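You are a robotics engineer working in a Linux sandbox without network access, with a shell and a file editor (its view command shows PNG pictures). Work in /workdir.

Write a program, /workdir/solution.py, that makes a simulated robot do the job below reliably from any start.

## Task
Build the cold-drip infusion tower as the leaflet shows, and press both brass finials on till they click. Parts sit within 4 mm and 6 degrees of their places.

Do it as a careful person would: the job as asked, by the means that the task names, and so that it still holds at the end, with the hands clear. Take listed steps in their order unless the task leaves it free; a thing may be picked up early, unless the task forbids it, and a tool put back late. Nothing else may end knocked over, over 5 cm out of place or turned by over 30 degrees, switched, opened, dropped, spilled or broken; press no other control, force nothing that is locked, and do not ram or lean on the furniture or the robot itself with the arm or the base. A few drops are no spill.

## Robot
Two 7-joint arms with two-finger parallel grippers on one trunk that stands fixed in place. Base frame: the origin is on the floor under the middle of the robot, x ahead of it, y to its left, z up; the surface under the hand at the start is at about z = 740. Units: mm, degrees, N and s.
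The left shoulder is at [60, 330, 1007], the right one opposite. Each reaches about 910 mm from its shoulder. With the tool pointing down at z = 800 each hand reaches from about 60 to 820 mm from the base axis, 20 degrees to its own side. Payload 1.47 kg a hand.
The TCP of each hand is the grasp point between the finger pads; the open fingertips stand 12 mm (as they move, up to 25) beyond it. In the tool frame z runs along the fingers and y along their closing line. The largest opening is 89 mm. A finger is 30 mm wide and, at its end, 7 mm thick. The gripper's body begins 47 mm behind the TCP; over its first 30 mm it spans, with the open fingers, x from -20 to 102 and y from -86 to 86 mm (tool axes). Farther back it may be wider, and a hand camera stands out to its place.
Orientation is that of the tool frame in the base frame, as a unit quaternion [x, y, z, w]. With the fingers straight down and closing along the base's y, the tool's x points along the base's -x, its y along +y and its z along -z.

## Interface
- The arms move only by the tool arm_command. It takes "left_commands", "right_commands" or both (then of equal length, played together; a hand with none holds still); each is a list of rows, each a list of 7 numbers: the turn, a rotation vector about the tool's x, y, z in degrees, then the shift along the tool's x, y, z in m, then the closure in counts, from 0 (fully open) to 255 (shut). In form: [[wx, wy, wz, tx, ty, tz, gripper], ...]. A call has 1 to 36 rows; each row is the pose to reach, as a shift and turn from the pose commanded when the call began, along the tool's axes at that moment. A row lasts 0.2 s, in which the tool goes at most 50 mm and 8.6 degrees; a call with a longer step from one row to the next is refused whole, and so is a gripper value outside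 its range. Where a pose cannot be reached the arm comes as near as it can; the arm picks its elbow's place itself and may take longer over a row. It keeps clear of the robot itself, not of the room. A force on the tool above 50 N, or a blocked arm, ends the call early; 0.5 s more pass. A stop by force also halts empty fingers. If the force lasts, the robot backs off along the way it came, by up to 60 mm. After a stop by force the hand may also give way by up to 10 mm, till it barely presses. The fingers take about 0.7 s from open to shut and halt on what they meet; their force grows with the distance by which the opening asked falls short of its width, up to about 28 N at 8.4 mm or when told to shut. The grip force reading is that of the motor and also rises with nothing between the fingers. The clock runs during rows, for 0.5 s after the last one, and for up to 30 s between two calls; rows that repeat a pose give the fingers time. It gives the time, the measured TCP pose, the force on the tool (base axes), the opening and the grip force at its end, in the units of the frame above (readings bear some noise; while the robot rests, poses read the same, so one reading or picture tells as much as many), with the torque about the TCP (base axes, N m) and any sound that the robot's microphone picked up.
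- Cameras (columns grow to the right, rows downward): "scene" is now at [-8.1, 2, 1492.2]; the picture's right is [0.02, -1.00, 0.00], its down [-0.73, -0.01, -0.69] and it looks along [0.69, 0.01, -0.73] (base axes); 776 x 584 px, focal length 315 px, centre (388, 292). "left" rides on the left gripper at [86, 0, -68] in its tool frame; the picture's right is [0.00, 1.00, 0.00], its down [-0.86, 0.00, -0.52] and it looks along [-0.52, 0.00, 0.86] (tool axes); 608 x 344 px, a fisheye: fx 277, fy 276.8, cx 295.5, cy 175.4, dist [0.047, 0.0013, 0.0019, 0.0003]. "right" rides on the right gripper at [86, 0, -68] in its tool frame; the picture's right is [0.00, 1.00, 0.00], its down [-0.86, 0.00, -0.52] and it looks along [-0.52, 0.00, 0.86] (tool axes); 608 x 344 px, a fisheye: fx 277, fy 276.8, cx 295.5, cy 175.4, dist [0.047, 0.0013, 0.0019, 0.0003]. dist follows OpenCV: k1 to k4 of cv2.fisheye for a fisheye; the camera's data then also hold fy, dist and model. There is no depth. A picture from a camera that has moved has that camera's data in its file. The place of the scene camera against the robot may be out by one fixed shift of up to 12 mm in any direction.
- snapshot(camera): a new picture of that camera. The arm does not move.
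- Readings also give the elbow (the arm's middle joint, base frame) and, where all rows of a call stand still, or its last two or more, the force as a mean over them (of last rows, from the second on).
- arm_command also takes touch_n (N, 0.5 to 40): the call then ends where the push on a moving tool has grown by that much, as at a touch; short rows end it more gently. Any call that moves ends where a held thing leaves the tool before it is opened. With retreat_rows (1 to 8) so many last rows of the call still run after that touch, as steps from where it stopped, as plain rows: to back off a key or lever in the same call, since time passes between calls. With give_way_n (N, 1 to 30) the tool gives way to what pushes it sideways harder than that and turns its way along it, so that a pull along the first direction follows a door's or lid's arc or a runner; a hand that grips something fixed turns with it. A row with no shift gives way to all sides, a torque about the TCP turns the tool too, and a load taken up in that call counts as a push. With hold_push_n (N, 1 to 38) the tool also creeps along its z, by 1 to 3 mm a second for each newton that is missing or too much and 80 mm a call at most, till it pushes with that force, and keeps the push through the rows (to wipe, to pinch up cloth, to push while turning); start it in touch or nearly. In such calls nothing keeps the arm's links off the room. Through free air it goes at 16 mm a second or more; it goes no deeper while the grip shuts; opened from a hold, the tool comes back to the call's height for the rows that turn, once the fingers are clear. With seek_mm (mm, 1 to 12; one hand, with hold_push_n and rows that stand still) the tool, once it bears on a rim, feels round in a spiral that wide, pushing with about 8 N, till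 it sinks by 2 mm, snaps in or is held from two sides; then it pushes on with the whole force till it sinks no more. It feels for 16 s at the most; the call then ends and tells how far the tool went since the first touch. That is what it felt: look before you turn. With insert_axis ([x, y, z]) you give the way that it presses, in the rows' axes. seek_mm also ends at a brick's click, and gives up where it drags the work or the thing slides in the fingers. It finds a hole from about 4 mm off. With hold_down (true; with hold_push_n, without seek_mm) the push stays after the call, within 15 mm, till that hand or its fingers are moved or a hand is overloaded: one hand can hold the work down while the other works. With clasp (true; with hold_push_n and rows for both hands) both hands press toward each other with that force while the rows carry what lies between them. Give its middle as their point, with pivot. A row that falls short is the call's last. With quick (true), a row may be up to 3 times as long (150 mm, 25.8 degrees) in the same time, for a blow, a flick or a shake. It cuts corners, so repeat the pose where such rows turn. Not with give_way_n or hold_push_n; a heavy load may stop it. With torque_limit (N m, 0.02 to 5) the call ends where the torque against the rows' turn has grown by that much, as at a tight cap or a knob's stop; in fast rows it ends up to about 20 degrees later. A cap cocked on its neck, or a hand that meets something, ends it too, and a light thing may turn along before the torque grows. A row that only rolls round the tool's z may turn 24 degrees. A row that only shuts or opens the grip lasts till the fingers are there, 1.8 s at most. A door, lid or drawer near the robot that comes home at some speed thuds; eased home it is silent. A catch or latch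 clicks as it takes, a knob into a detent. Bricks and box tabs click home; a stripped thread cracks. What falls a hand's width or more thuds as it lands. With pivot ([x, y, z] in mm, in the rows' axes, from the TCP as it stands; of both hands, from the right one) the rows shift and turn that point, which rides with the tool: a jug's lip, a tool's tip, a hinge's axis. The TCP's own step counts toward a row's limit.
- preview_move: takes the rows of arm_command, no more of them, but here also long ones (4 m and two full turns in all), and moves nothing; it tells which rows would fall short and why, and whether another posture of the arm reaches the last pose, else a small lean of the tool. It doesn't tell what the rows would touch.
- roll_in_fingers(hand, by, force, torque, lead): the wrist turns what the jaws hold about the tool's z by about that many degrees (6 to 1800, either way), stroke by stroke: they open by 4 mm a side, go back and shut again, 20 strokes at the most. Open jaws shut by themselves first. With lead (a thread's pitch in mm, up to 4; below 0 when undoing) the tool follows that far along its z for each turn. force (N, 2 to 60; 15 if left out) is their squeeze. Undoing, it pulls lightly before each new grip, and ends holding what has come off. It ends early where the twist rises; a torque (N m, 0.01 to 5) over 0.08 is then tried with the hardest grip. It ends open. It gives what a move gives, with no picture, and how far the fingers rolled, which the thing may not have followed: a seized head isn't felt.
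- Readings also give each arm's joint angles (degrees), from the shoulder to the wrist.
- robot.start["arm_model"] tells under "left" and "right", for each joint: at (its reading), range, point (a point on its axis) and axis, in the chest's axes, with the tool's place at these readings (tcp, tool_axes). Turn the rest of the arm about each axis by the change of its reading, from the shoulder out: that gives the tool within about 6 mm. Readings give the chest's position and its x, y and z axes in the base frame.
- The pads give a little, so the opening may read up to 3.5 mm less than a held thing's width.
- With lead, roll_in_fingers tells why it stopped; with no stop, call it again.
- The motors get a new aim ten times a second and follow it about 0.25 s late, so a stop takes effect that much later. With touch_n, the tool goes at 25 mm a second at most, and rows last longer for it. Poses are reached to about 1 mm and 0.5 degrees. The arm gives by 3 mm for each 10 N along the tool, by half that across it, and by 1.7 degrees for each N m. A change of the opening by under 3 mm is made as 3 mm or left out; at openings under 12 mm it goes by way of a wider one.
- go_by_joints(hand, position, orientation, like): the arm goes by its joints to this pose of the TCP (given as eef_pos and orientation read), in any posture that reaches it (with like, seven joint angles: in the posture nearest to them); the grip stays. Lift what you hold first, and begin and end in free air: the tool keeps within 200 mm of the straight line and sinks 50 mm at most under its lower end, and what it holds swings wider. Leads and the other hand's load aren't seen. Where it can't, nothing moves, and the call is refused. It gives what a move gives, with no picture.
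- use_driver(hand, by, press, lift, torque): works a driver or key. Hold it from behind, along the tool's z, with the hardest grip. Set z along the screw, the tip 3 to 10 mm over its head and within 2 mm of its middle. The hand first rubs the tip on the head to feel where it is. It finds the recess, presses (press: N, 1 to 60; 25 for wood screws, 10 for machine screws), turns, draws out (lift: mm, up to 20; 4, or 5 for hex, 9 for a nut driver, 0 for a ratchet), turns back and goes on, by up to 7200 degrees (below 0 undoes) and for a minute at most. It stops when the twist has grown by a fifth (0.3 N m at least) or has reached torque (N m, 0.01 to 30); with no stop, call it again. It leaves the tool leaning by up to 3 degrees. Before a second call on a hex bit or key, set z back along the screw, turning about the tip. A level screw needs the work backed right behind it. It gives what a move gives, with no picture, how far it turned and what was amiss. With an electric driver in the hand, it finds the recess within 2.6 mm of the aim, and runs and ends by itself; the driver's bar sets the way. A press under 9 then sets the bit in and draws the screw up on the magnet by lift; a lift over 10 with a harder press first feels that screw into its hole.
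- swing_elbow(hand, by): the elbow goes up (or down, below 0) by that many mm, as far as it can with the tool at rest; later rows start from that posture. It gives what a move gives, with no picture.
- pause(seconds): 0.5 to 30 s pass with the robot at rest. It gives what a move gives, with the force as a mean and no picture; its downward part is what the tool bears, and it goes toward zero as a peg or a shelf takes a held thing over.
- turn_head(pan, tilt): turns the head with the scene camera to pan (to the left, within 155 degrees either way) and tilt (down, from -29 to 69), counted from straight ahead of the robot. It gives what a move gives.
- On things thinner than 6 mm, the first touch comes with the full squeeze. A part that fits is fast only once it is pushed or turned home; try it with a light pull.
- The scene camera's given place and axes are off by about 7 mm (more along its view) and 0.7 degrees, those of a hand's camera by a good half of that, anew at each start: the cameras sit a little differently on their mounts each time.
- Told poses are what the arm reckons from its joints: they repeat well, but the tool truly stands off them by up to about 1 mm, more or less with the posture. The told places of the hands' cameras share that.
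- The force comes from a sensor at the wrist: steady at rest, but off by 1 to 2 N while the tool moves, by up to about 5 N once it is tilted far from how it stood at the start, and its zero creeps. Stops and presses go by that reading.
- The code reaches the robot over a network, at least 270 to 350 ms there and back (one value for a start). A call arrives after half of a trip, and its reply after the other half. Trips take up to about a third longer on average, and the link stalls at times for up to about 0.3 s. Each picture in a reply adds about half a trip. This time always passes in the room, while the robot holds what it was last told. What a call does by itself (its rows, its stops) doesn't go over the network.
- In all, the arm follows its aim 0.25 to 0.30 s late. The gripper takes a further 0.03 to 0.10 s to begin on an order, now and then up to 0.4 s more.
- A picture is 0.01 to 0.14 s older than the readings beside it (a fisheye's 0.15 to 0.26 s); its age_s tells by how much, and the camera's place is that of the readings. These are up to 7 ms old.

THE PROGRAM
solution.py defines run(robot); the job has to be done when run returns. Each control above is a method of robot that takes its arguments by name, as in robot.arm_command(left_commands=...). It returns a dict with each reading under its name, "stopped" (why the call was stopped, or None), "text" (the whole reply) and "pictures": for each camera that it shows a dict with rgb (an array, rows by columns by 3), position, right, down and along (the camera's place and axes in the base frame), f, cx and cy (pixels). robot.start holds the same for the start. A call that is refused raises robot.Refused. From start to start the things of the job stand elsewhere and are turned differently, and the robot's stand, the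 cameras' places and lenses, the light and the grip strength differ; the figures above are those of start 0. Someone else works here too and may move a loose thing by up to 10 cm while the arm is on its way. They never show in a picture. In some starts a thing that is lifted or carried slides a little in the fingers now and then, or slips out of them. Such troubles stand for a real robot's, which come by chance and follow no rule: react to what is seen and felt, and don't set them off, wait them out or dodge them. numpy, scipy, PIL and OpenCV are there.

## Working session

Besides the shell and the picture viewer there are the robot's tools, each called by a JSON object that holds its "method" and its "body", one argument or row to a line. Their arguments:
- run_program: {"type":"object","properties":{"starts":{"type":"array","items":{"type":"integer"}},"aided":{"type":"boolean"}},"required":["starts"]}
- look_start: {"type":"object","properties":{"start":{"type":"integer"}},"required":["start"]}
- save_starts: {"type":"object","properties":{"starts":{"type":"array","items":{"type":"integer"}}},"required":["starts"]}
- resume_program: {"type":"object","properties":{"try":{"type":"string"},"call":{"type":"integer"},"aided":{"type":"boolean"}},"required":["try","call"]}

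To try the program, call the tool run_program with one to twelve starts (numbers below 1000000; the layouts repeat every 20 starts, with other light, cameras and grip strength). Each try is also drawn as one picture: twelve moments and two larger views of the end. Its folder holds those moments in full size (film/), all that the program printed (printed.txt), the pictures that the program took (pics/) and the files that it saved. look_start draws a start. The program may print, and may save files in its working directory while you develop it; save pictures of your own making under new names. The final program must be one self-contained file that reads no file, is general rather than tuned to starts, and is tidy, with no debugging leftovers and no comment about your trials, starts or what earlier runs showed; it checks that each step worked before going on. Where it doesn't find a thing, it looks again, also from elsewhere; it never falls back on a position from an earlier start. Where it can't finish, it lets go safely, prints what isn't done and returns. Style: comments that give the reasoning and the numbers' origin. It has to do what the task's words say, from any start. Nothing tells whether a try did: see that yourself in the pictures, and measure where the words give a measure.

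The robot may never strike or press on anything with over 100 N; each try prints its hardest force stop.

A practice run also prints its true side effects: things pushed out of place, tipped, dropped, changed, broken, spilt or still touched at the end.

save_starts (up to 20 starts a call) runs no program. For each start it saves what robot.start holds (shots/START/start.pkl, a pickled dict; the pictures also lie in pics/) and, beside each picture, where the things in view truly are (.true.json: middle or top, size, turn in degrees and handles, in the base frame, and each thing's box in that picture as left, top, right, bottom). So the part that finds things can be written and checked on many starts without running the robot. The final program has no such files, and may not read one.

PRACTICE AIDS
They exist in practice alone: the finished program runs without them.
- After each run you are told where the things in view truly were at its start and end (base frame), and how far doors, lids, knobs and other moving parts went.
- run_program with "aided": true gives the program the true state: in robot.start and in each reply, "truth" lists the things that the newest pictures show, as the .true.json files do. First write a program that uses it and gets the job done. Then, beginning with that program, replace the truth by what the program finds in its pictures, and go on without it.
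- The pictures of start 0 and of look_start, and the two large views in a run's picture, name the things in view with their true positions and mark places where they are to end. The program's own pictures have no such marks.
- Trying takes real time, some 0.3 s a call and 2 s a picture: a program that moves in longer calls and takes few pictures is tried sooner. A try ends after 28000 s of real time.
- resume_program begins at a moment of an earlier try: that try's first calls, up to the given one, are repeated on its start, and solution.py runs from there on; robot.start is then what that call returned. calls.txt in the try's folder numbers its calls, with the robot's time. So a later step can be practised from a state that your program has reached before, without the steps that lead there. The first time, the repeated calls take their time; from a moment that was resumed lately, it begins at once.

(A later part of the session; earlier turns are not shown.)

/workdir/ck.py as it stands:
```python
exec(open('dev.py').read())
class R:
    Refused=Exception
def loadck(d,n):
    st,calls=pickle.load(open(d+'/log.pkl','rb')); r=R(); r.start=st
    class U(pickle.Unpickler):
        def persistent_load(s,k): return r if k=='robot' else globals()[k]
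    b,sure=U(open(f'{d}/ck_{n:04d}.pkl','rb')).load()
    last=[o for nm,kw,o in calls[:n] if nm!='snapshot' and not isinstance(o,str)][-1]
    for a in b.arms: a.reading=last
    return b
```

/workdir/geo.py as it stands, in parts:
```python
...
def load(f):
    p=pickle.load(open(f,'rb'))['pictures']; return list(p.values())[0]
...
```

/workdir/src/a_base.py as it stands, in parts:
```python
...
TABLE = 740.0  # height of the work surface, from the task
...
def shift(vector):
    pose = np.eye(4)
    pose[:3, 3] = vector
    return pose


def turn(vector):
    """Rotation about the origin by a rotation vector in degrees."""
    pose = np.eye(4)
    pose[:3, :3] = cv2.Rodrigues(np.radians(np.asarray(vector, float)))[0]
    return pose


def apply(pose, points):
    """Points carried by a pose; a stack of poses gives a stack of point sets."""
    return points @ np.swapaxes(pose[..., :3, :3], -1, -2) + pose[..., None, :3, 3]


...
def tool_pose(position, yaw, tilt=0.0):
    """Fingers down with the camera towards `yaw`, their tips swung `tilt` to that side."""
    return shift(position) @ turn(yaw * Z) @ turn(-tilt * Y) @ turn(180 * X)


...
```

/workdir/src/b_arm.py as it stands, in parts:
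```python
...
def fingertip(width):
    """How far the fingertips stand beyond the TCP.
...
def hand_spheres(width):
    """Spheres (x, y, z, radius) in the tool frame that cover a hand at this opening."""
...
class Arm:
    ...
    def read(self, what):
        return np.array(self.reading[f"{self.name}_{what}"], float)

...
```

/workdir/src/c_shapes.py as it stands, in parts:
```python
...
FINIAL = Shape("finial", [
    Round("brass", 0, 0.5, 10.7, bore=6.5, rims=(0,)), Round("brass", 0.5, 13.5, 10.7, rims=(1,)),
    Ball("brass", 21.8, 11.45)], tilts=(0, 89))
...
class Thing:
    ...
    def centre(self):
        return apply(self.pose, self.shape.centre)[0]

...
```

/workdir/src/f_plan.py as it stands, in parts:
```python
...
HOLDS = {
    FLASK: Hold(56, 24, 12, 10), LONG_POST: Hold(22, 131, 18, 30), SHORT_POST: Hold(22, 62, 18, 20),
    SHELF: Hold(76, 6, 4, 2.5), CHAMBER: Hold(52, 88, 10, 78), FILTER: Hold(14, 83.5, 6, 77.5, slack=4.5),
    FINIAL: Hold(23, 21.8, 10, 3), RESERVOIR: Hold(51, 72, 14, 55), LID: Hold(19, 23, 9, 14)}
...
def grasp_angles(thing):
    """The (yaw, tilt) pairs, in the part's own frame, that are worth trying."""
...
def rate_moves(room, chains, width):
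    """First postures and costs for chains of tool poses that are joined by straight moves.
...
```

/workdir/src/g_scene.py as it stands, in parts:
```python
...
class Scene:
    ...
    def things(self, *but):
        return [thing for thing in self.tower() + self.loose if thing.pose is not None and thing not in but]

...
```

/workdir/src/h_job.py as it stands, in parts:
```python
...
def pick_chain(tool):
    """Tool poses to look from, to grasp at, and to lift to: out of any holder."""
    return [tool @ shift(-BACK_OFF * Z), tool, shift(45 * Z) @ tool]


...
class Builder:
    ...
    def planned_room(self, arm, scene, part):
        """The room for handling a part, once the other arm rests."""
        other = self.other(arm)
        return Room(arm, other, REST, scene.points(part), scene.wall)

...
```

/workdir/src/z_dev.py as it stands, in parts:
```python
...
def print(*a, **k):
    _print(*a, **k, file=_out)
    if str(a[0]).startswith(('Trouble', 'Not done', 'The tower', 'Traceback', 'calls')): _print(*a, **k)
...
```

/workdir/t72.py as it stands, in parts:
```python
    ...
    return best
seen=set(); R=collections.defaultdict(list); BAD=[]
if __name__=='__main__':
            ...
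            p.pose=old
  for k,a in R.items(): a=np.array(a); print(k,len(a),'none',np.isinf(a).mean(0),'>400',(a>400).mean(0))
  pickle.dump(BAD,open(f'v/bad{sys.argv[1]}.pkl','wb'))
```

```bash
cd /workdir && export OMP_NUM_THREADS=1 OPENBLAS_NUM_THREADS=1 && sed -i 's/R=collections/RES=collections/; s/R\[name\]/RES[name]/; s/in R.items/in RES.items/' t72.py && (timeout 560 python3 -u t72.py 0 > o3.txt 2>&1 & timeout 560 python3 -u t72.py 1 > o4.txt 2>&1; wait); cat o3.txt o4.txt
```

```text
18 finial [ 760. -121.  751.] base [ 562. -114.  753.] inf inf
18 finial [ 715. -147.  751.] base [ 562. -114.  753.] inf 29.0
16 finial [ 420. -127.  751.] base [373. -42. 753.] 642.0 inf
16 finial [ 479. -180.  751.] base [373. -42. 753.] inf 18.0
12 finial [522. 124. 751.] base [403. -30. 753.] inf inf
12 finial [480.  53. 751.] base [403. -30. 753.] inf 510.0
12 finial [ 421. -383.  751.] base [402. -30. 753.] 486.0 27.0
12 finial [ 464. -311.  751.] base [402. -30. 753.] inf 35.0
12 finial [ 433. -386.  751.] base [402. -30. 753.] inf 42.0
10 ring shelf [194. 391. 746.] base [439.  14. 753.] inf inf
10 finial [508. 209. 751.] base [439.  16. 753.] inf inf
10 finial [523.  99. 751.] base [439.  16. 753.] inf 36.0
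10 finial [587. 161. 751.] base [440.  15. 753.] inf 56.0
10 finial [574. 155. 751.] base [440.  15. 753.] inf inf
10 finial [480. 142. 751.] base [440.  15. 753.] inf 40.0
10 finial [524.  29. 751.] base [440.  15. 753.] inf inf
6 finial [ 678. -192.  751.] base [594.  11. 753.] inf inf
6 finial [509. -48. 751.] base [594.  11. 753.] inf 58.0
6 finial [ 629. -205.  751.] base [594.  11. 753.] inf 368.0
6 finial [ 650. -108.  751.] base [594.  11. 753.] inf 53.0
6 finial [ 527. -103.  751.] base [594.  11. 753.] inf 126.0
0 finial [583.  87. 751.] base [564. -40. 753.] inf 56.0
0 finial [471.  -7. 751.] base [564. -40. 753.] inf 65.0
0 finial [627.  73. 751.] base [564. -40. 753.] inf 73.0
0 finial [544.  75. 751.] base [564. -39. 753.] inf inf
0 finial [601.  79. 751.] base [564. -39. 753.] inf 79.0
0 finial [564.  76. 751.] base [564. -39. 753.] inf inf
14 finial [ 509. -224.  751.] base [528.   5. 753.] inf 78.0
14 finial [ 612. -273.  751.] base [528.   5. 753.] inf 24.0
14 finial [ 450. -140.  751.] base [528.   5. 753.] inf inf
14 finial [ 616. -224.  751.] base [526.   4. 753.] inf 35.0
14 finial [ 625. -208.  751.] base [526.   4. 753.] inf 93.0
14 finial [ 502. -250.  751.] base [526.   4. 753.] inf 20.0
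14 finial [ 491. -215.  751.] base [526.   4. 753.] inf 185.0
14 finial [ 485. -227.  751.] base [526.   4. 753.] inf 34.0
14 finial [ 483. -233.  751.] base [526.   4. 753.] inf 56.0
14 finial [ 536. -162.  751.] base [526.   4. 753.] inf inf
4 finial [ 474. -181.  751.] base [586.  76. 753.] inf 63.0
2 finial [ 442. -323.  751.] base [502. -27. 753.] inf 317.0
8 finial [454. -47. 751.] base [496.  32. 753.] inf inf
8 finial [ 389. -168.  751.] base [496.  32. 753.] inf inf
8 finial [378.  54. 751.] base [496.  32. 753.] inf 48.0
8 finial [462. -51. 751.] base [496.  32. 753.] inf 55.0
8 finial [372.  28. 751.] base [496.  31. 753.] inf 77.0
ring shelf 60 none [0.02 0.02] >400 [0.02 0.02]
steel filter 30 none [0. 0.] >400 [0. 0.]
finial 266 none [0.15 0.05] >400 [0.16 0.05]
drip reservoir 30 none [0. 0.] >400 [0. 0.]
wooden lid 33 none [0. 0.] >400 [0. 0.]
17 finial [ 561. -121.  751.] base [687. -56. 753.] inf 17.0
13 wooden lid [ 624. -440.  756.] base [616.  11. 753.] inf inf
7 finial [ 574. -108.  751.] base [688. -39. 753.] inf 108.0
7 finial [ 736. -128.  751.] base [689. -40. 753.] inf inf
7 finial [ 732. -227.  751.] base [689. -40. 753.] inf 27.0
5 finial [ 447. -139.  751.] base [485. -26. 753.] inf inf
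5 finial [ 494. -282.  751.] base [485. -26. 753.] inf 48.0
5 finial [ 558. -218.  751.] base [485. -26. 753.] inf 61.0
5 finial [ 493. -223.  751.] base [485. -26. 753.] inf 111.0
5 finial [ 411. -242.  751.] base [484. -26. 753.] inf 24.0
5 finial [ 443. -155.  751.] base [484. -26. 753.] inf 116.0
5 finial [ 429. -143.  751.] base [484. -26. 753.] inf 88.0
3 finial [478. -33. 751.] base [557.  48. 753.] inf inf
3 finial [438. -17. 751.] base [557.  48. 753.] inf 39.0
3 finial [443.  89. 751.] base [557.  48. 753.] inf inf
3 finial [443.  55. 751.] base [557.  48. 753.] inf inf
3 drip reservoir [909. -71. 785.] base [557.  48. 753.] inf inf
3 drip reservoir [933. -90. 785.] base [557.  48. 753.] inf inf
1 finial [412.  44. 751.] base [576.  -6. 753.] inf 90.0
1 finial [403.  43. 751.] base [576.  -6. 753.] inf 130.0
19 finial [592. 252. 751.] base [516.  28. 753.] inf inf
11 finial [516.  39. 751.] base [535. 130. 753.] inf 45.0
11 finial [552.  42. 751.] base [535. 130. 753.] inf inf
11 finial [590. -78. 751.] base [535. 130. 753.] inf 454.0
11 finial [462.  40. 751.] base [535. 130. 753.] inf 35.0
ring shelf 60 none [0. 0.] >400 [0. 0.]
steel filter 30 none [0. 0.] >400 [0. 0.]
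finial 280 none [0.08 0.03] >400 [0.08 0.03]
drip reservoir 30 none [0.07 0.07] >400 [0.07 0.07]
wooden lid 36 none [0.03 0.03] >400 [0.03 0.03]
```

```bash
cd /workdir && export OMP_NUM_THREADS=1 OPENBLAS_NUM_THREADS=1 && cat > t73.py <<'E'
exec(open('ck.py').read())
class End(Hold):
    def grasp(self,pose,yaw,tilt,aside=0):
        tip=fingertip(self.width); corners=np.array([[15,0,tip],[-15,0,tip]])
        g=tool_pose(self.height*Z,yaw,tilt)@turn(90*Z)@shift([aside,0,self.depth-tip])
        return shift(max(TABLE+1.5-apply(pose@g,corners)[:,2].min(),0)*pose[2,:3])@g
def cost_end(b,p,asides,extra):
    hold=End(33,16.6,10); hold.approach=33+extra; sp=hand_spheres(hold.approach); best=np.inf
    down=np.degrees(np.arctan2(-p.pose[2,1],-p.pose[2,0]))
    A=[(down+90-90*side+lean,side*90,a) for side in (1,-1) for lean in range(-45,46,5) for a in asides]
    g=np.array([hold.grasp(p.pose,*a) for a in A])
    for arm in b.arms:
        c=rate_moves(b.planned_room(arm,b.scene,p),np.array([pick_chain(p.pose@x) for x in g]),hold.approach)[1]
        best=min(best,c.min())
    return best
def cost_side(b,p,extra):
    hold=copy.copy(HOLDS[FINIAL]); hold.approach=23+extra; best=np.inf
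    g=np.array([hold.grasp(p.pose,*a) for a in grasp_angles(p)])
    for arm in b.arms:
        best=min(best,rate_moves(b.planned_room(arm,b.scene,p),np.array([pick_chain(p.pose@x) for x in g]),hold.approach)[1].min())
    return best
out=[]
for d,n,name,k,pose in pickle.load(open(f'v/bad{sys.argv[1]}.pkl','rb')):
    if name!='finial': continue
    b=loadck(d,n); p=[p for p in b.scene.loose if p.shape is FINIAL][k]; p.pose=pose
    r=[cost_end(b,p,[0],20),cost_end(b,p,[0,7,-7],20),cost_end(b,p,[0],10),cost_end(b,p,[0,7,-7],10),cost_side(b,p,10)]
    near=min(b.scene.things(p),key=lambda t:cKDTree(t.skin).query(p.skin)[0].min())
    print(d[-3:],p.centre.round(),np.round(r),near.shape.name,round(cKDTree(near.skin).query(p.skin)[0].min()),'clutter',round(cKDTree(b.scene.clutter).query(p.skin)[0].min())); out.append(r)
out=np.array(out); print(len(out),(out>400).sum(0),(np.minimum(out[:,:4],out[:,4:])>400).sum(0))
E
(python3 -u t73.py 0 > o3.txt 2>&1 & python3 -u t73.py 1 > o4.txt 2>&1; wait); cat o3.txt o4.txt
```

```text
218 [ 760. -121.  751.] [ inf  inf  inf  inf 510.] base 91 clutter 12
218 [ 715. -147.  751.] [inf inf inf inf inf] base 41 clutter 33
216 [ 420. -127.  751.] [ inf  inf  inf  inf 515.] base 6 clutter 153
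216 [ 479. -180.  751.] [22. 22. 22. 22. inf] base 66 clutter 80
212 [522. 124. 751.] [26. 21. 31. 23. inf] base 74 clutter 9
212 [480.  53. 751.] [inf inf inf inf inf] base 5 clutter 77
212 [ 421. -383.  751.] [45. 44. 45. 45. 83.] drip reservoir 102 clutter 24
212 [ 464. -311.  751.] [224.  49. 524.  63.  inf] wooden lid 131 clutter 4
212 [ 433. -386.  751.] [36. 24. 58. 30. inf] drip reservoir 118 clutter 12
210 [508. 209. 751.] [353.  59. 349.  52.  inf] base 82 clutter 12
210 [523.  99. 751.] [ inf 148. 446.  83.  inf] base 15 clutter 73
210 [587. 161. 751.] [44. 29. 42. 27. inf] base 90 clutter 14
210 [574. 155. 751.] [31. 23. 33. 23. inf] base 79 clutter 18
210 [480. 142. 751.] [ inf  99. 257.  71.  inf] base 14 clutter 53
210 [524.  29. 751.] [ inf  inf  inf 532. 269.] base 6 clutter 105
206 [ 678. -192.  751.] [ inf 535.  inf  inf 117.] base 94 clutter 4
206 [509. -48. 751.] [ inf  inf  inf  inf 247.] base 4 clutter 166
206 [ 629. -205.  751.] [ 96.  59. 139.  51.  inf] base 103 clutter 12
206 [ 650. -108.  751.] [36. 32. 48. 32. inf] base 10 clutter 41
206 [ 527. -103.  751.] [25. 22. 28. 22. inf] base 14 clutter 121
200 [583.  87. 751.] [ inf 420. 462.  95.  inf] base 16 clutter 63
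200 [471.  -7. 751.] [ inf 269. 217.  87. 207.] base 17 clutter 191
200 [627.  73. 751.] [ inf 160.  inf 268.  inf] base 7 clutter 24
200 [544.  75. 751.] [ inf  inf  inf 398.  inf] base 7 clutter 102
200 [601.  79. 751.] [ inf  94.  inf 118.  inf] base 5 clutter 41
200 [564.  76. 751.] [126.  46. 144.  45.  inf] base 9 clutter 82
194 [ 509. -224.  751.] [inf inf inf inf inf] drip reservoir 15 clutter 111
194 [ 612. -273.  751.] [ inf 107.  inf 214.  inf] drip reservoir 114 clutter 5
194 [ 450. -140.  751.] [31. 25. 36. 28. inf] drip reservoir 19 clutter 198
194 [ 616. -224.  751.] [ inf  95. 499.  70.  inf] drip reservoir 95 clutter 14
194 [ 625. -208.  751.] [inf inf inf inf inf] drip reservoir 97 clutter 11
194 [ 502. -250.  751.] [24. 22. 24. 22. inf] drip reservoir 40 clutter 114
194 [ 491. -215.  751.] [inf inf inf inf inf] drip reservoir 6 clutter 133
194 [ 485. -227.  751.] [ inf 229.  inf 171.  inf] drip reservoir 12 clutter 137
194 [ 483. -233.  751.] [509.  60. 463.  52.  inf] drip reservoir 21 clutter 138
194 [ 536. -162.  751.] [inf inf inf inf inf] drip reservoir 13 clutter 105
184 [ 474. -181.  751.] [ 24.  18.  27.  19. 245.] wooden lid 16 clutter 84
182 [ 442. -323.  751.] [69. 44. 85. 53. inf] wooden lid 5 clutter 120
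168 [454. -47. 751.] [551.  85. 459.  78.  inf] base 5 clutter 139
168 [ 389. -168.  751.] [24. 22. 27. 22. inf] drip reservoir 22 clutter 201
168 [378.  54. 751.] [inf inf inf inf inf] base 5 clutter 49
168 [462. -51. 751.] [inf inf inf inf inf] base 4 clutter 130
168 [372.  28. 751.] [ inf 338. 447.  96.  inf] base 14 clutter 58
43 [26 15 25 13 37] [22 12 22 10]
217 [ 561. -121.  751.] [24. 19. 24. 19. inf] drip reservoir 31 clutter 161
207 [ 574. -108.  751.] [32. 27. 36. 28. inf] base 15 clutter 161
207 [ 736. -128.  751.] [67. 67. 68. 68. inf] base 12 clutter 51
207 [ 732. -227.  751.] [ inf 110.  inf 122. 434.] base 103 clutter 16
205 [ 447. -139.  751.] [ inf 464.  inf 292.  inf] base 6 clutter 54
205 [ 494. -282.  751.] [37. 37. 48. 48. inf] finial 8 clutter 19
205 [ 558. -218.  751.] [101. 101.  68.  68. 374.] base 85 clutter 18
205 [ 493. -223.  751.] [inf inf inf inf inf] finial 54 clutter 8
205 [ 411. -242.  751.] [30. 22. 28. 22. inf] drip reservoir 31 clutter 88
205 [ 443. -155.  751.] [ 29.  29.  29.  28. 123.] base 23 clutter 51
205 [ 429. -143.  751.] [inf inf inf inf inf] base 8 clutter 67
203 [478. -33. 751.] [41. 28. 55. 32. inf] base 9 clutter 96
203 [438. -17. 751.] [ inf 131. 513.  90. 455.] base 12 clutter 142
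203 [443.  89. 751.] [83. 41. 94. 42. inf] base 8 clutter 182
203 [443.  55. 751.] [inf inf inf inf inf] base 5 clutter 182
181 [412.  44. 751.] [24. 19. 29. 21. inf] wooden lid 10 clutter 161
181 [403.  43. 751.] [23. 17. 28. 19. inf] wooden lid 11 clutter 158
179 [592. 252. 751.] [ inf  inf  inf 382.  inf] base 149 clutter 5
171 [516.  39. 751.] [154.  52.  97.  43. 209.] base 13 clutter 127
171 [552.  42. 751.] [32. 23. 32. 23. inf] base 17 clutter 98
171 [590. -78. 751.] [33. 21. 33. 21. inf] base 133 clutter 18
171 [462.  40. 751.] [311.  62. 384.  67. 153.] base 8 clutter 172
22 [ 7  5  7  3 18] [7 5 7 3]
```

```bash
cd /workdir && for d in runs/02[4578]_start* runs/03[01]_start*; do awk -v d=$d '/^PICK/{p=$0} /^PLACE/{q=$0} /^   down/{w=$0} /^   put/{print d, substr(p,1,42), "|", substr(q,1,18), "|", substr(w,1,18), "|", $0}' $d/dev.txt; done | cut -c6-190
```

```text
024_start90 PICK finial left 63.0 [-0. 90.] [  8.   6. | PLACE 29.0 15 [ 10 |    down 2.8 True [ |    put [ 2.1  2.9 -0.5] err[-0.9 -0.1 -0.1] lean 88.4/89
024_start90 PICK finial left 64.0 [180. -90.] [26. 32. | PLACE 27.0 0 [  14 |    down 0.3 True [ |    put [ 0.7  0.1 -0.5] err[ 0.7  1.1 -0.1] lean 88.2/89
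024_start90 PICK drip reservoir right 32.0 [15  0] [-2 | PLACE 16.0 45 [ 53 |    down 1.3 True [ |    put [-0.7 -0.1  0. ] err[ 0.3 -0.1 -0.2] lean 0.6/0
024_start90 PICK steel filter right 95.0 [ -0. 105.] [ | PLACE 36.0 0 [  -5 |    down -1.7 True  |    put [ 3.6  0.5 -0.4] err[-0.4 -0.5 -0.4] lean 101.8/101
024_start90 PICK steel filter right 194.0 [ 0. 90.] [  | PLACE 42.0 105 [   |    down -1.9 True  |    put [0.8 0.4 0. ] err[-0.2 -0.6  0. ] lean 0.2/0
024_start90 PICK finial left 176.0 [-0. 80.] [14. 34.  | PLACE 26.0 0 [ 17. |    down 1.3 True [ |    put [ 0.9 -2.7 -0.2] err[-0.5 -1.   0.2] lean 88.7/89
024_start96 PICK finial right 457.0 [180. -85.] [ 11.  | PLACE 17.0 345 [51 |    down 2.5 True [ |    put [-1.5  3.3 -0. ] err[1.5 0.3 0.3] lean 88.5/89
024_start96 PICK finial right 68.0 [180. -90.] [ 39.   | PLACE 31.0 15 [  3 |    down 4.0 True [ |    put [-0.7  3.4 -0.2] err[0.3 0.4 0.2] lean 88.5/89
025_start101 PICK finial left 52.0 [ 0. 90.] [ 20.  54. | PLACE 18.0 0 [ 43. |    down -1.3 False |    put [ 0.6  0.5 -0.6] err[ 0.6 -2.5 -0.3] lean 88.1/89
025_start103 PICK finial left 191.0 [ 0. 85.] [ 42.  22 | PLACE 15.0 0 [ 11. |    down -1.3 True  |    put [ 0.7  0.4 -0.6] err[ 0.7 -0.6 -0.3] lean 88.0/89
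025_start110 PICK finial left 60.0 [-0. 90.] [  8.   6. | PLACE 29.0 15 [ 10 |    down 1.4 True [ |    put [ 1.3  2.8 -0.5] err[-0.7 -0.2 -0.2] lean 88.3/89
025_start110 PICK finial left 62.0 [180. -90.] [26. 32. | PLACE 27.0 0 [  14 |    down -0.4 True  |    put [ 0.3 -0.5 -0.6] err[-0.7  0.5 -0.2] lean 88.4/89
025_start112 PICK finial left 66.0 [-0. 90.] [ 50.  31. | PLACE 18.0 15 [ 60 |    down 2.0 True [ |    put [ 3.4  0.2 -0.4] err[-0.6  0.2 -0. ] lean 88.1/89
025_start112 PICK finial right 98.0 [-0. 85.] [ 27.  23 | PLACE 21.0 15 [ 32 |    down 3.8 True [ |    put [ 1.7  4.5 -0.4] err[-0.3  0.5 -0.1] lean 88.4/89
025_start113 PICK finial right 45.0 [ 0. 90.] [ 14.  55 | PLACE 19.0 345 [ - |    down 3.3 True [ |    put [ 4.3 -6.4 -0.7] err[-0.7 -0.4 -0.3] lean 88.3/89
025_start116 PICK finial right 458.0 [180. -85.] [11. 3 | PLACE 17.0 345 [49 |    down 1.9 True [ |    put [ 0.3  1.4 -0.1] err[0.3 1.4 0.3] lean 88.2/89
025_start116 PICK finial right 71.0 [180. -90.] [ 39.   | PLACE 31.0 15 [  3 |    down 2.8 True [ |    put [-1.9  2.1 -0.4] err[-0.9  0.1 -0. ] lean 89.0/89
025_start116 PICK drip reservoir left 113.0 [330 150] [ | PLACE 50.0 30 [  6 |    down -1.8 True  |    put [6.  0.8 1.6] err[-3.  -1.2  0.1] lean 90.2/90
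025_start118 PICK finial right 134.0 [ -0. 100.] [ 12.  | PLACE 25.0 15 [-25 |    down 0.8 True [ |    put [-1.7  2.2 -0.5] err[ 2.3  0.2 -0.1] lean 88.3/89
027_start146 PICK ring shelf left 117.0 [-30   0] [-3.  | PLACE 72.0 180 [   |    down 0.4 True [ |    put [-0.3 -0.5 -0. ] err[ 0.  -0.1 -0. ] lean 0.0/0 dyaw 0.3
027_start146 PICK short post right 306.0 [ 0. 85.] [  1 | PLACE 16.0 0 [ 35. |    down -1.1 True  |    put [ 1.9  0.2 -0.4] err[-1.1  0.2 -0.5] lean 90.2/90
027_start150 PICK finial left 64.0 [-0. 90.] [  8.   6. | PLACE 28.0 15 [ 10 |    down 0.8 True [ |    put [ 1.6  1.5 -0.6] err[-0.4 -0.5 -0.2] lean 88.2/89
027_start152 PICK finial left 65.0 [-0. 90.] [ 50.  31. | PLACE 18.0 15 [ 60 |    down 2.8 True [ |    put [ 4.2 -0.8 -0.4] err[ 2.2  0.2 -0.1] lean 88.2/89
027_start156 PICK finial right 191.0 [180. -85.] [ 11.  | PLACE 17.0 345 [49 |    down 1.2 True [ |    put [-1.8  2.6 -0.3] err[-0.8  0.6  0. ] lean 88.6/89
027_start156 PICK finial right 75.0 [180. -90.] [ 39.   | PLACE 31.0 15 [  3 |    down 0.7 True [ |    put [-2.5  2.4 -0.7] err[-0.5  1.4 -0.3] lean 89.0/89
027_start158 PICK finial right 135.0 [ -0. 100.] [ 12.  | PLACE 25.0 15 [-24 |    down 0.7 True [ |    put [-3.9  4.7 -0.8] err[-0.9 -0.3 -0.4] lean 86.4/85
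028_start161 PICK finial left 52.0 [ 0. 90.] [ 20.  55. | PLACE 18.0 0 [ 43. |    down -0.0 True  |    put [-0.2 -0.6 -0.5] err[ 0.8  0.4 -0.2] lean 88.1/89
028_start165 PICK finial right 102.0 [180. -85.] [ 13.  | PLACE 29.0 15 [ -8 |    down 4.5 True [ |    put [-1.4  3.5 -0.3] err[1.6 0.5 0.1] lean 88.5/89
028_start170 PICK finial left 62.0 [180. -90.] [26. 33. | PLACE 27.0 0 [  14 |    down -1.1 True  |    put [-0.3 -0.6 -0.8] err[ 0.7 -0.6 -0.4] lean 88.4/89
028_start172 PICK finial left 89.0 [-0. 90.] [ 50.  31. | PLACE 21.0 15 [ 61 |    down 1.7 True [ |    put [ 3.9 -0.7 -0.4] err[-0.1  0.3 -0. ] lean 88.2/89
028_start172 PICK finial right 96.0 [-0. 85.] [ 27.  23 | PLACE 21.0 15 [ 32 |    down 4.0 True [ |    put [ 0.8  3.9 -0.5] err[ 0.8  0.9 -0.1] lean 88.4/89
028_start176 PICK finial right 199.0 [180. -85.] [ 11.  | PLACE 17.0 345 [51 |    down -0.3 True  |    put [-1.4  2.1 -0.4] err[-0.4  0.1 -0.1] lean 88.1/89
028_start176 PICK finial right 73.0 [180. -90.] [ 39.   | PLACE 31.0 15 [  3 |    down 1.2 True [ |    put [-2.4  3.3 -0.7] err[-0.4  0.3 -0.3] lean 89.3/89
030_start181 PICK finial left 52.0 [ 0. 90.] [ 20.  54. | PLACE 18.0 0 [ 43. |    down -0.7 True  |    put [ 1.1  0.5 -0.6] err[ 0.1 -0.5 -0.3] lean 88.1/89
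030_start183 PICK catch flask left 84.0 [300   0] [39.  | PLACE 16.0 15 [39. |    down -0.4 True  |    put [ 0.5 -1.5 -0. ] err[ 0.1  0.7 -0.2] lean 1.0/0
030_start193 PICK finial right 53.0 [ 0. 90.] [ 14.  56 | PLACE 19.0 345 [ - |    down 3.2 True [ |    put [ 2.1 -1.3 -0.5] err[ 1.1 -0.3 -0.2] lean 88.0/89
030_start194 PICK drip reservoir right 100.0 [ 45 150]  | PLACE 38.0 315 [   |    down -0.2 True  |    put [-5.9 -1.3 -3.5] err[ 3.1  1.7 -0.7] lean 71.7/77
030_start198 PICK finial left 146.0 [  0. 115.] [ 30.   | PLACE 26.0 15 [ 52 |    down 2.9 True [ |    put [ 4.7 -0.2 -0.4] err[-0.3 -0.2 -0. ] lean 88.9/89
031_start205 PICK finial right 100.0 [180. -85.] [ 13.  | PLACE 29.0 15 [ -8 |    down 1.7 True [ |    put [-0.2  2.  -0.7] err[ 1.8  0.  -0.4] lean 88.7/89
031_start210 PICK finial left 66.0 [-0. 90.] [  8.   6. | PLACE 28.0 15 [ 11 |    down 1.5 True [ |    put [ 2.   2.5 -0.5] err[ 1.  -0.5 -0.1] lean 88.4/89
031_start212 PICK finial left 96.0 [180. -85.] [ 29.  2 | PLACE 22.0 0 [ 60. |    down -0.5 True  |    put [ 1.5 -1.3 -0.4] err[ 0.5 -0.3  0. ] lean 88.7/89
031_start212 PICK finial left 78.0 [-0. 90.] [ 50.  31. | PLACE 17.0 0 [ 19. |    down -0.7 True  |    put [ 1.4 -0.5 -0.4] err[ 0.4  0.5 -0. ] lean 88.0/89
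031_start213 PICK finial right 49.0 [-0. 90.] [ 14.  55 | PLACE 19.0 345 [ - |    down 0.5 True [ |    put [ 1.7 -1.1 -0.7] err[-0.3 -0.1 -0.3] lean 88.2/89
031_start216 PICK finial right 185.0 [180. -85.] [ 11.  | PLACE 17.0 345 [51 |    down 0.4 True [ |    put [ 0.3  1.7 -0.5] err[ 0.3 -1.3 -0.1] lean 88.4/89
031_start216 PICK finial right 72.0 [180. -90.] [ 39.   | PLACE 31.0 15 [  3 |    down 2.2 True [ |    put [-1.6  1.8 -0.6] err[ 0.4 -0.2 -0.2] lean 89.3/89
031_start217 PICK finial right 113.0 [180. -85.] [ 38.  | PLACE 24.0 345 [ - |    down 2.2 True [ |    put [-2.9 -0.8 -0.5] err[-0.9  0.2 -0.1] lean 88.5/89
```

```bash
cd /workdir && ls && wc -l src/* && cat new_slide.py && cat mk.sh && cat ed.py
```

```text
__pycache__
ck.py
cl.py
dev.py
drift.py
ed.py
ex1.py
ex2.py
ex3.py
ex4.py
ex5.py
ex6.py
ex7.py
ex8.py
exp0.py
exp1.py
geo.py
held.py
kin0.py
lib0.py
mk.sh
moves.py
new_slide.py
o1.txt
o2.txt
o3.txt
o4.txt
old
p1.py
p2.py
p3.py
p4.py
p5.py
p6.py
pics
prof.py
resume.txt
runs
shots
slides.py
solution.py
src
start0
t1.py
t10.py
t11.py
t12.py
t13.py
t14.py
t15.py
t16.py
t17.py
t18.py
t19.py
t2.py
t20.py
t21.py
t22.py
t23.py
t24.py
t25.py
t26.py
t27.py
t28.py
t29.py
t3.py
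t30.py
t31.py
t32.py
t33.py
t34.py
t35.py
t36.py
t37.py
t38.py
t39.py
t4.py
t40.py
t41.py
t42.py
t43.py
t44.py
t45.py
t46.py
t47.py
t48.py
t49.py
t5.py
t50.py
t51.py
t52.py
t53.py
t54.py
t55.py
t56.py
t57.py
t58.py
t59.py
t6.py
t60.py
t61.py
t62.py
t63.py
t64.py
t65.py
t66.py
t67.py
t68.py
t69.py
t7.py
t70.py
t71.py
t72.py
t73.py
t8.py
t9.py
tools_truth.py
und.py
v
    83 src/a_base.py
   183 src/b_arm.py
   224 src/c_shapes.py
   184 src/d_view.py
   270 src/e_find.py
   190 src/f_plan.py
   249 src/g_scene.py
   485 src/h_job.py
    76 src/z_dev.py
  1944 total
def find_slide2(part, view, pads, pulled, play, bumped):
    spread = np.array([0.5, 1.5, 1 if part.shape.flat else 0.3, 0.6, 0.5, 0.6])
    down, local = unit(-pads[2, :3] * [1, 0, 1]), inverse(pads) @ part.pose
    share = fit(part, [view], spread, frame=pads, reach=3)
    # Mostly it has not moved, so a rival has to win by more than the count's own scatter.
    scatter = 0.8 * np.sqrt(len(view.model_edges(part, [])[0]))
    best = view.evidence(part, 1) + scatter
    likely = [down, pulled] if angle(pulled, down) > 20 else [down]
    fan = [turn(aside * Y)[:3, :3] @ down for aside in range(-30, 31, 10)]
    for ways, loose in () if end_on(part, view) else ((likely, bumped), (fan, True)):
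        rivals = [(Thing(part.shape, pads @ shift(far * way) @ turn(swing * Y) @ local), far * way, swing)
                  for way in ways for far in np.arange(-8 * bumped, play, 2) for swing in (range(-24, 25, 6) if loose else [0])]
        for rival, slide, swing in sorted(rivals, key=lambda rival: -view.evidence(rival[0], 2))[:4]:
            value = fit(rival, [view], spread * [1, 1 + loose, 1, 1.5, 1, 1.5], frame=pads @ shift(slide), reach=3)
            evidence = view.evidence(rival, 1) - 0.2 * (norm(slide) + abs(swing) / 3)
            if evidence > best:
                best, share, part.pose = evidence, value, rival.pose
        if share > plain(part) + 0.2 or part.shape.glassy:
            break
        best += scatter/2
        STAGE.append(1)
    return share
#!/bin/bash
# mk.sh -> dev build ; mk.sh final -> clean build
cd /workdir
if [ "$1" = final ]; then cat src/[a-y]_*.py | grep -v '# dev$' | cat -s > solution.py
else cat src/[a-z]_*.py > solution.py; fi
python3 -m py_compile solution.py && wc -l solution.py
def sub(f,a,b,n=1):
    s=open(f).read(); assert s.count(a)>=1,(f,a); open(f,'w').write(s.replace(a,b) if n==0 else s.replace(a,b,n))
def between(f,a,b,new):
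    s=open(f).read(); i=s.index(a); j=s.index(b,i) if b else len(s); open(f,'w').write(s[:i]+new+s[j:])
```

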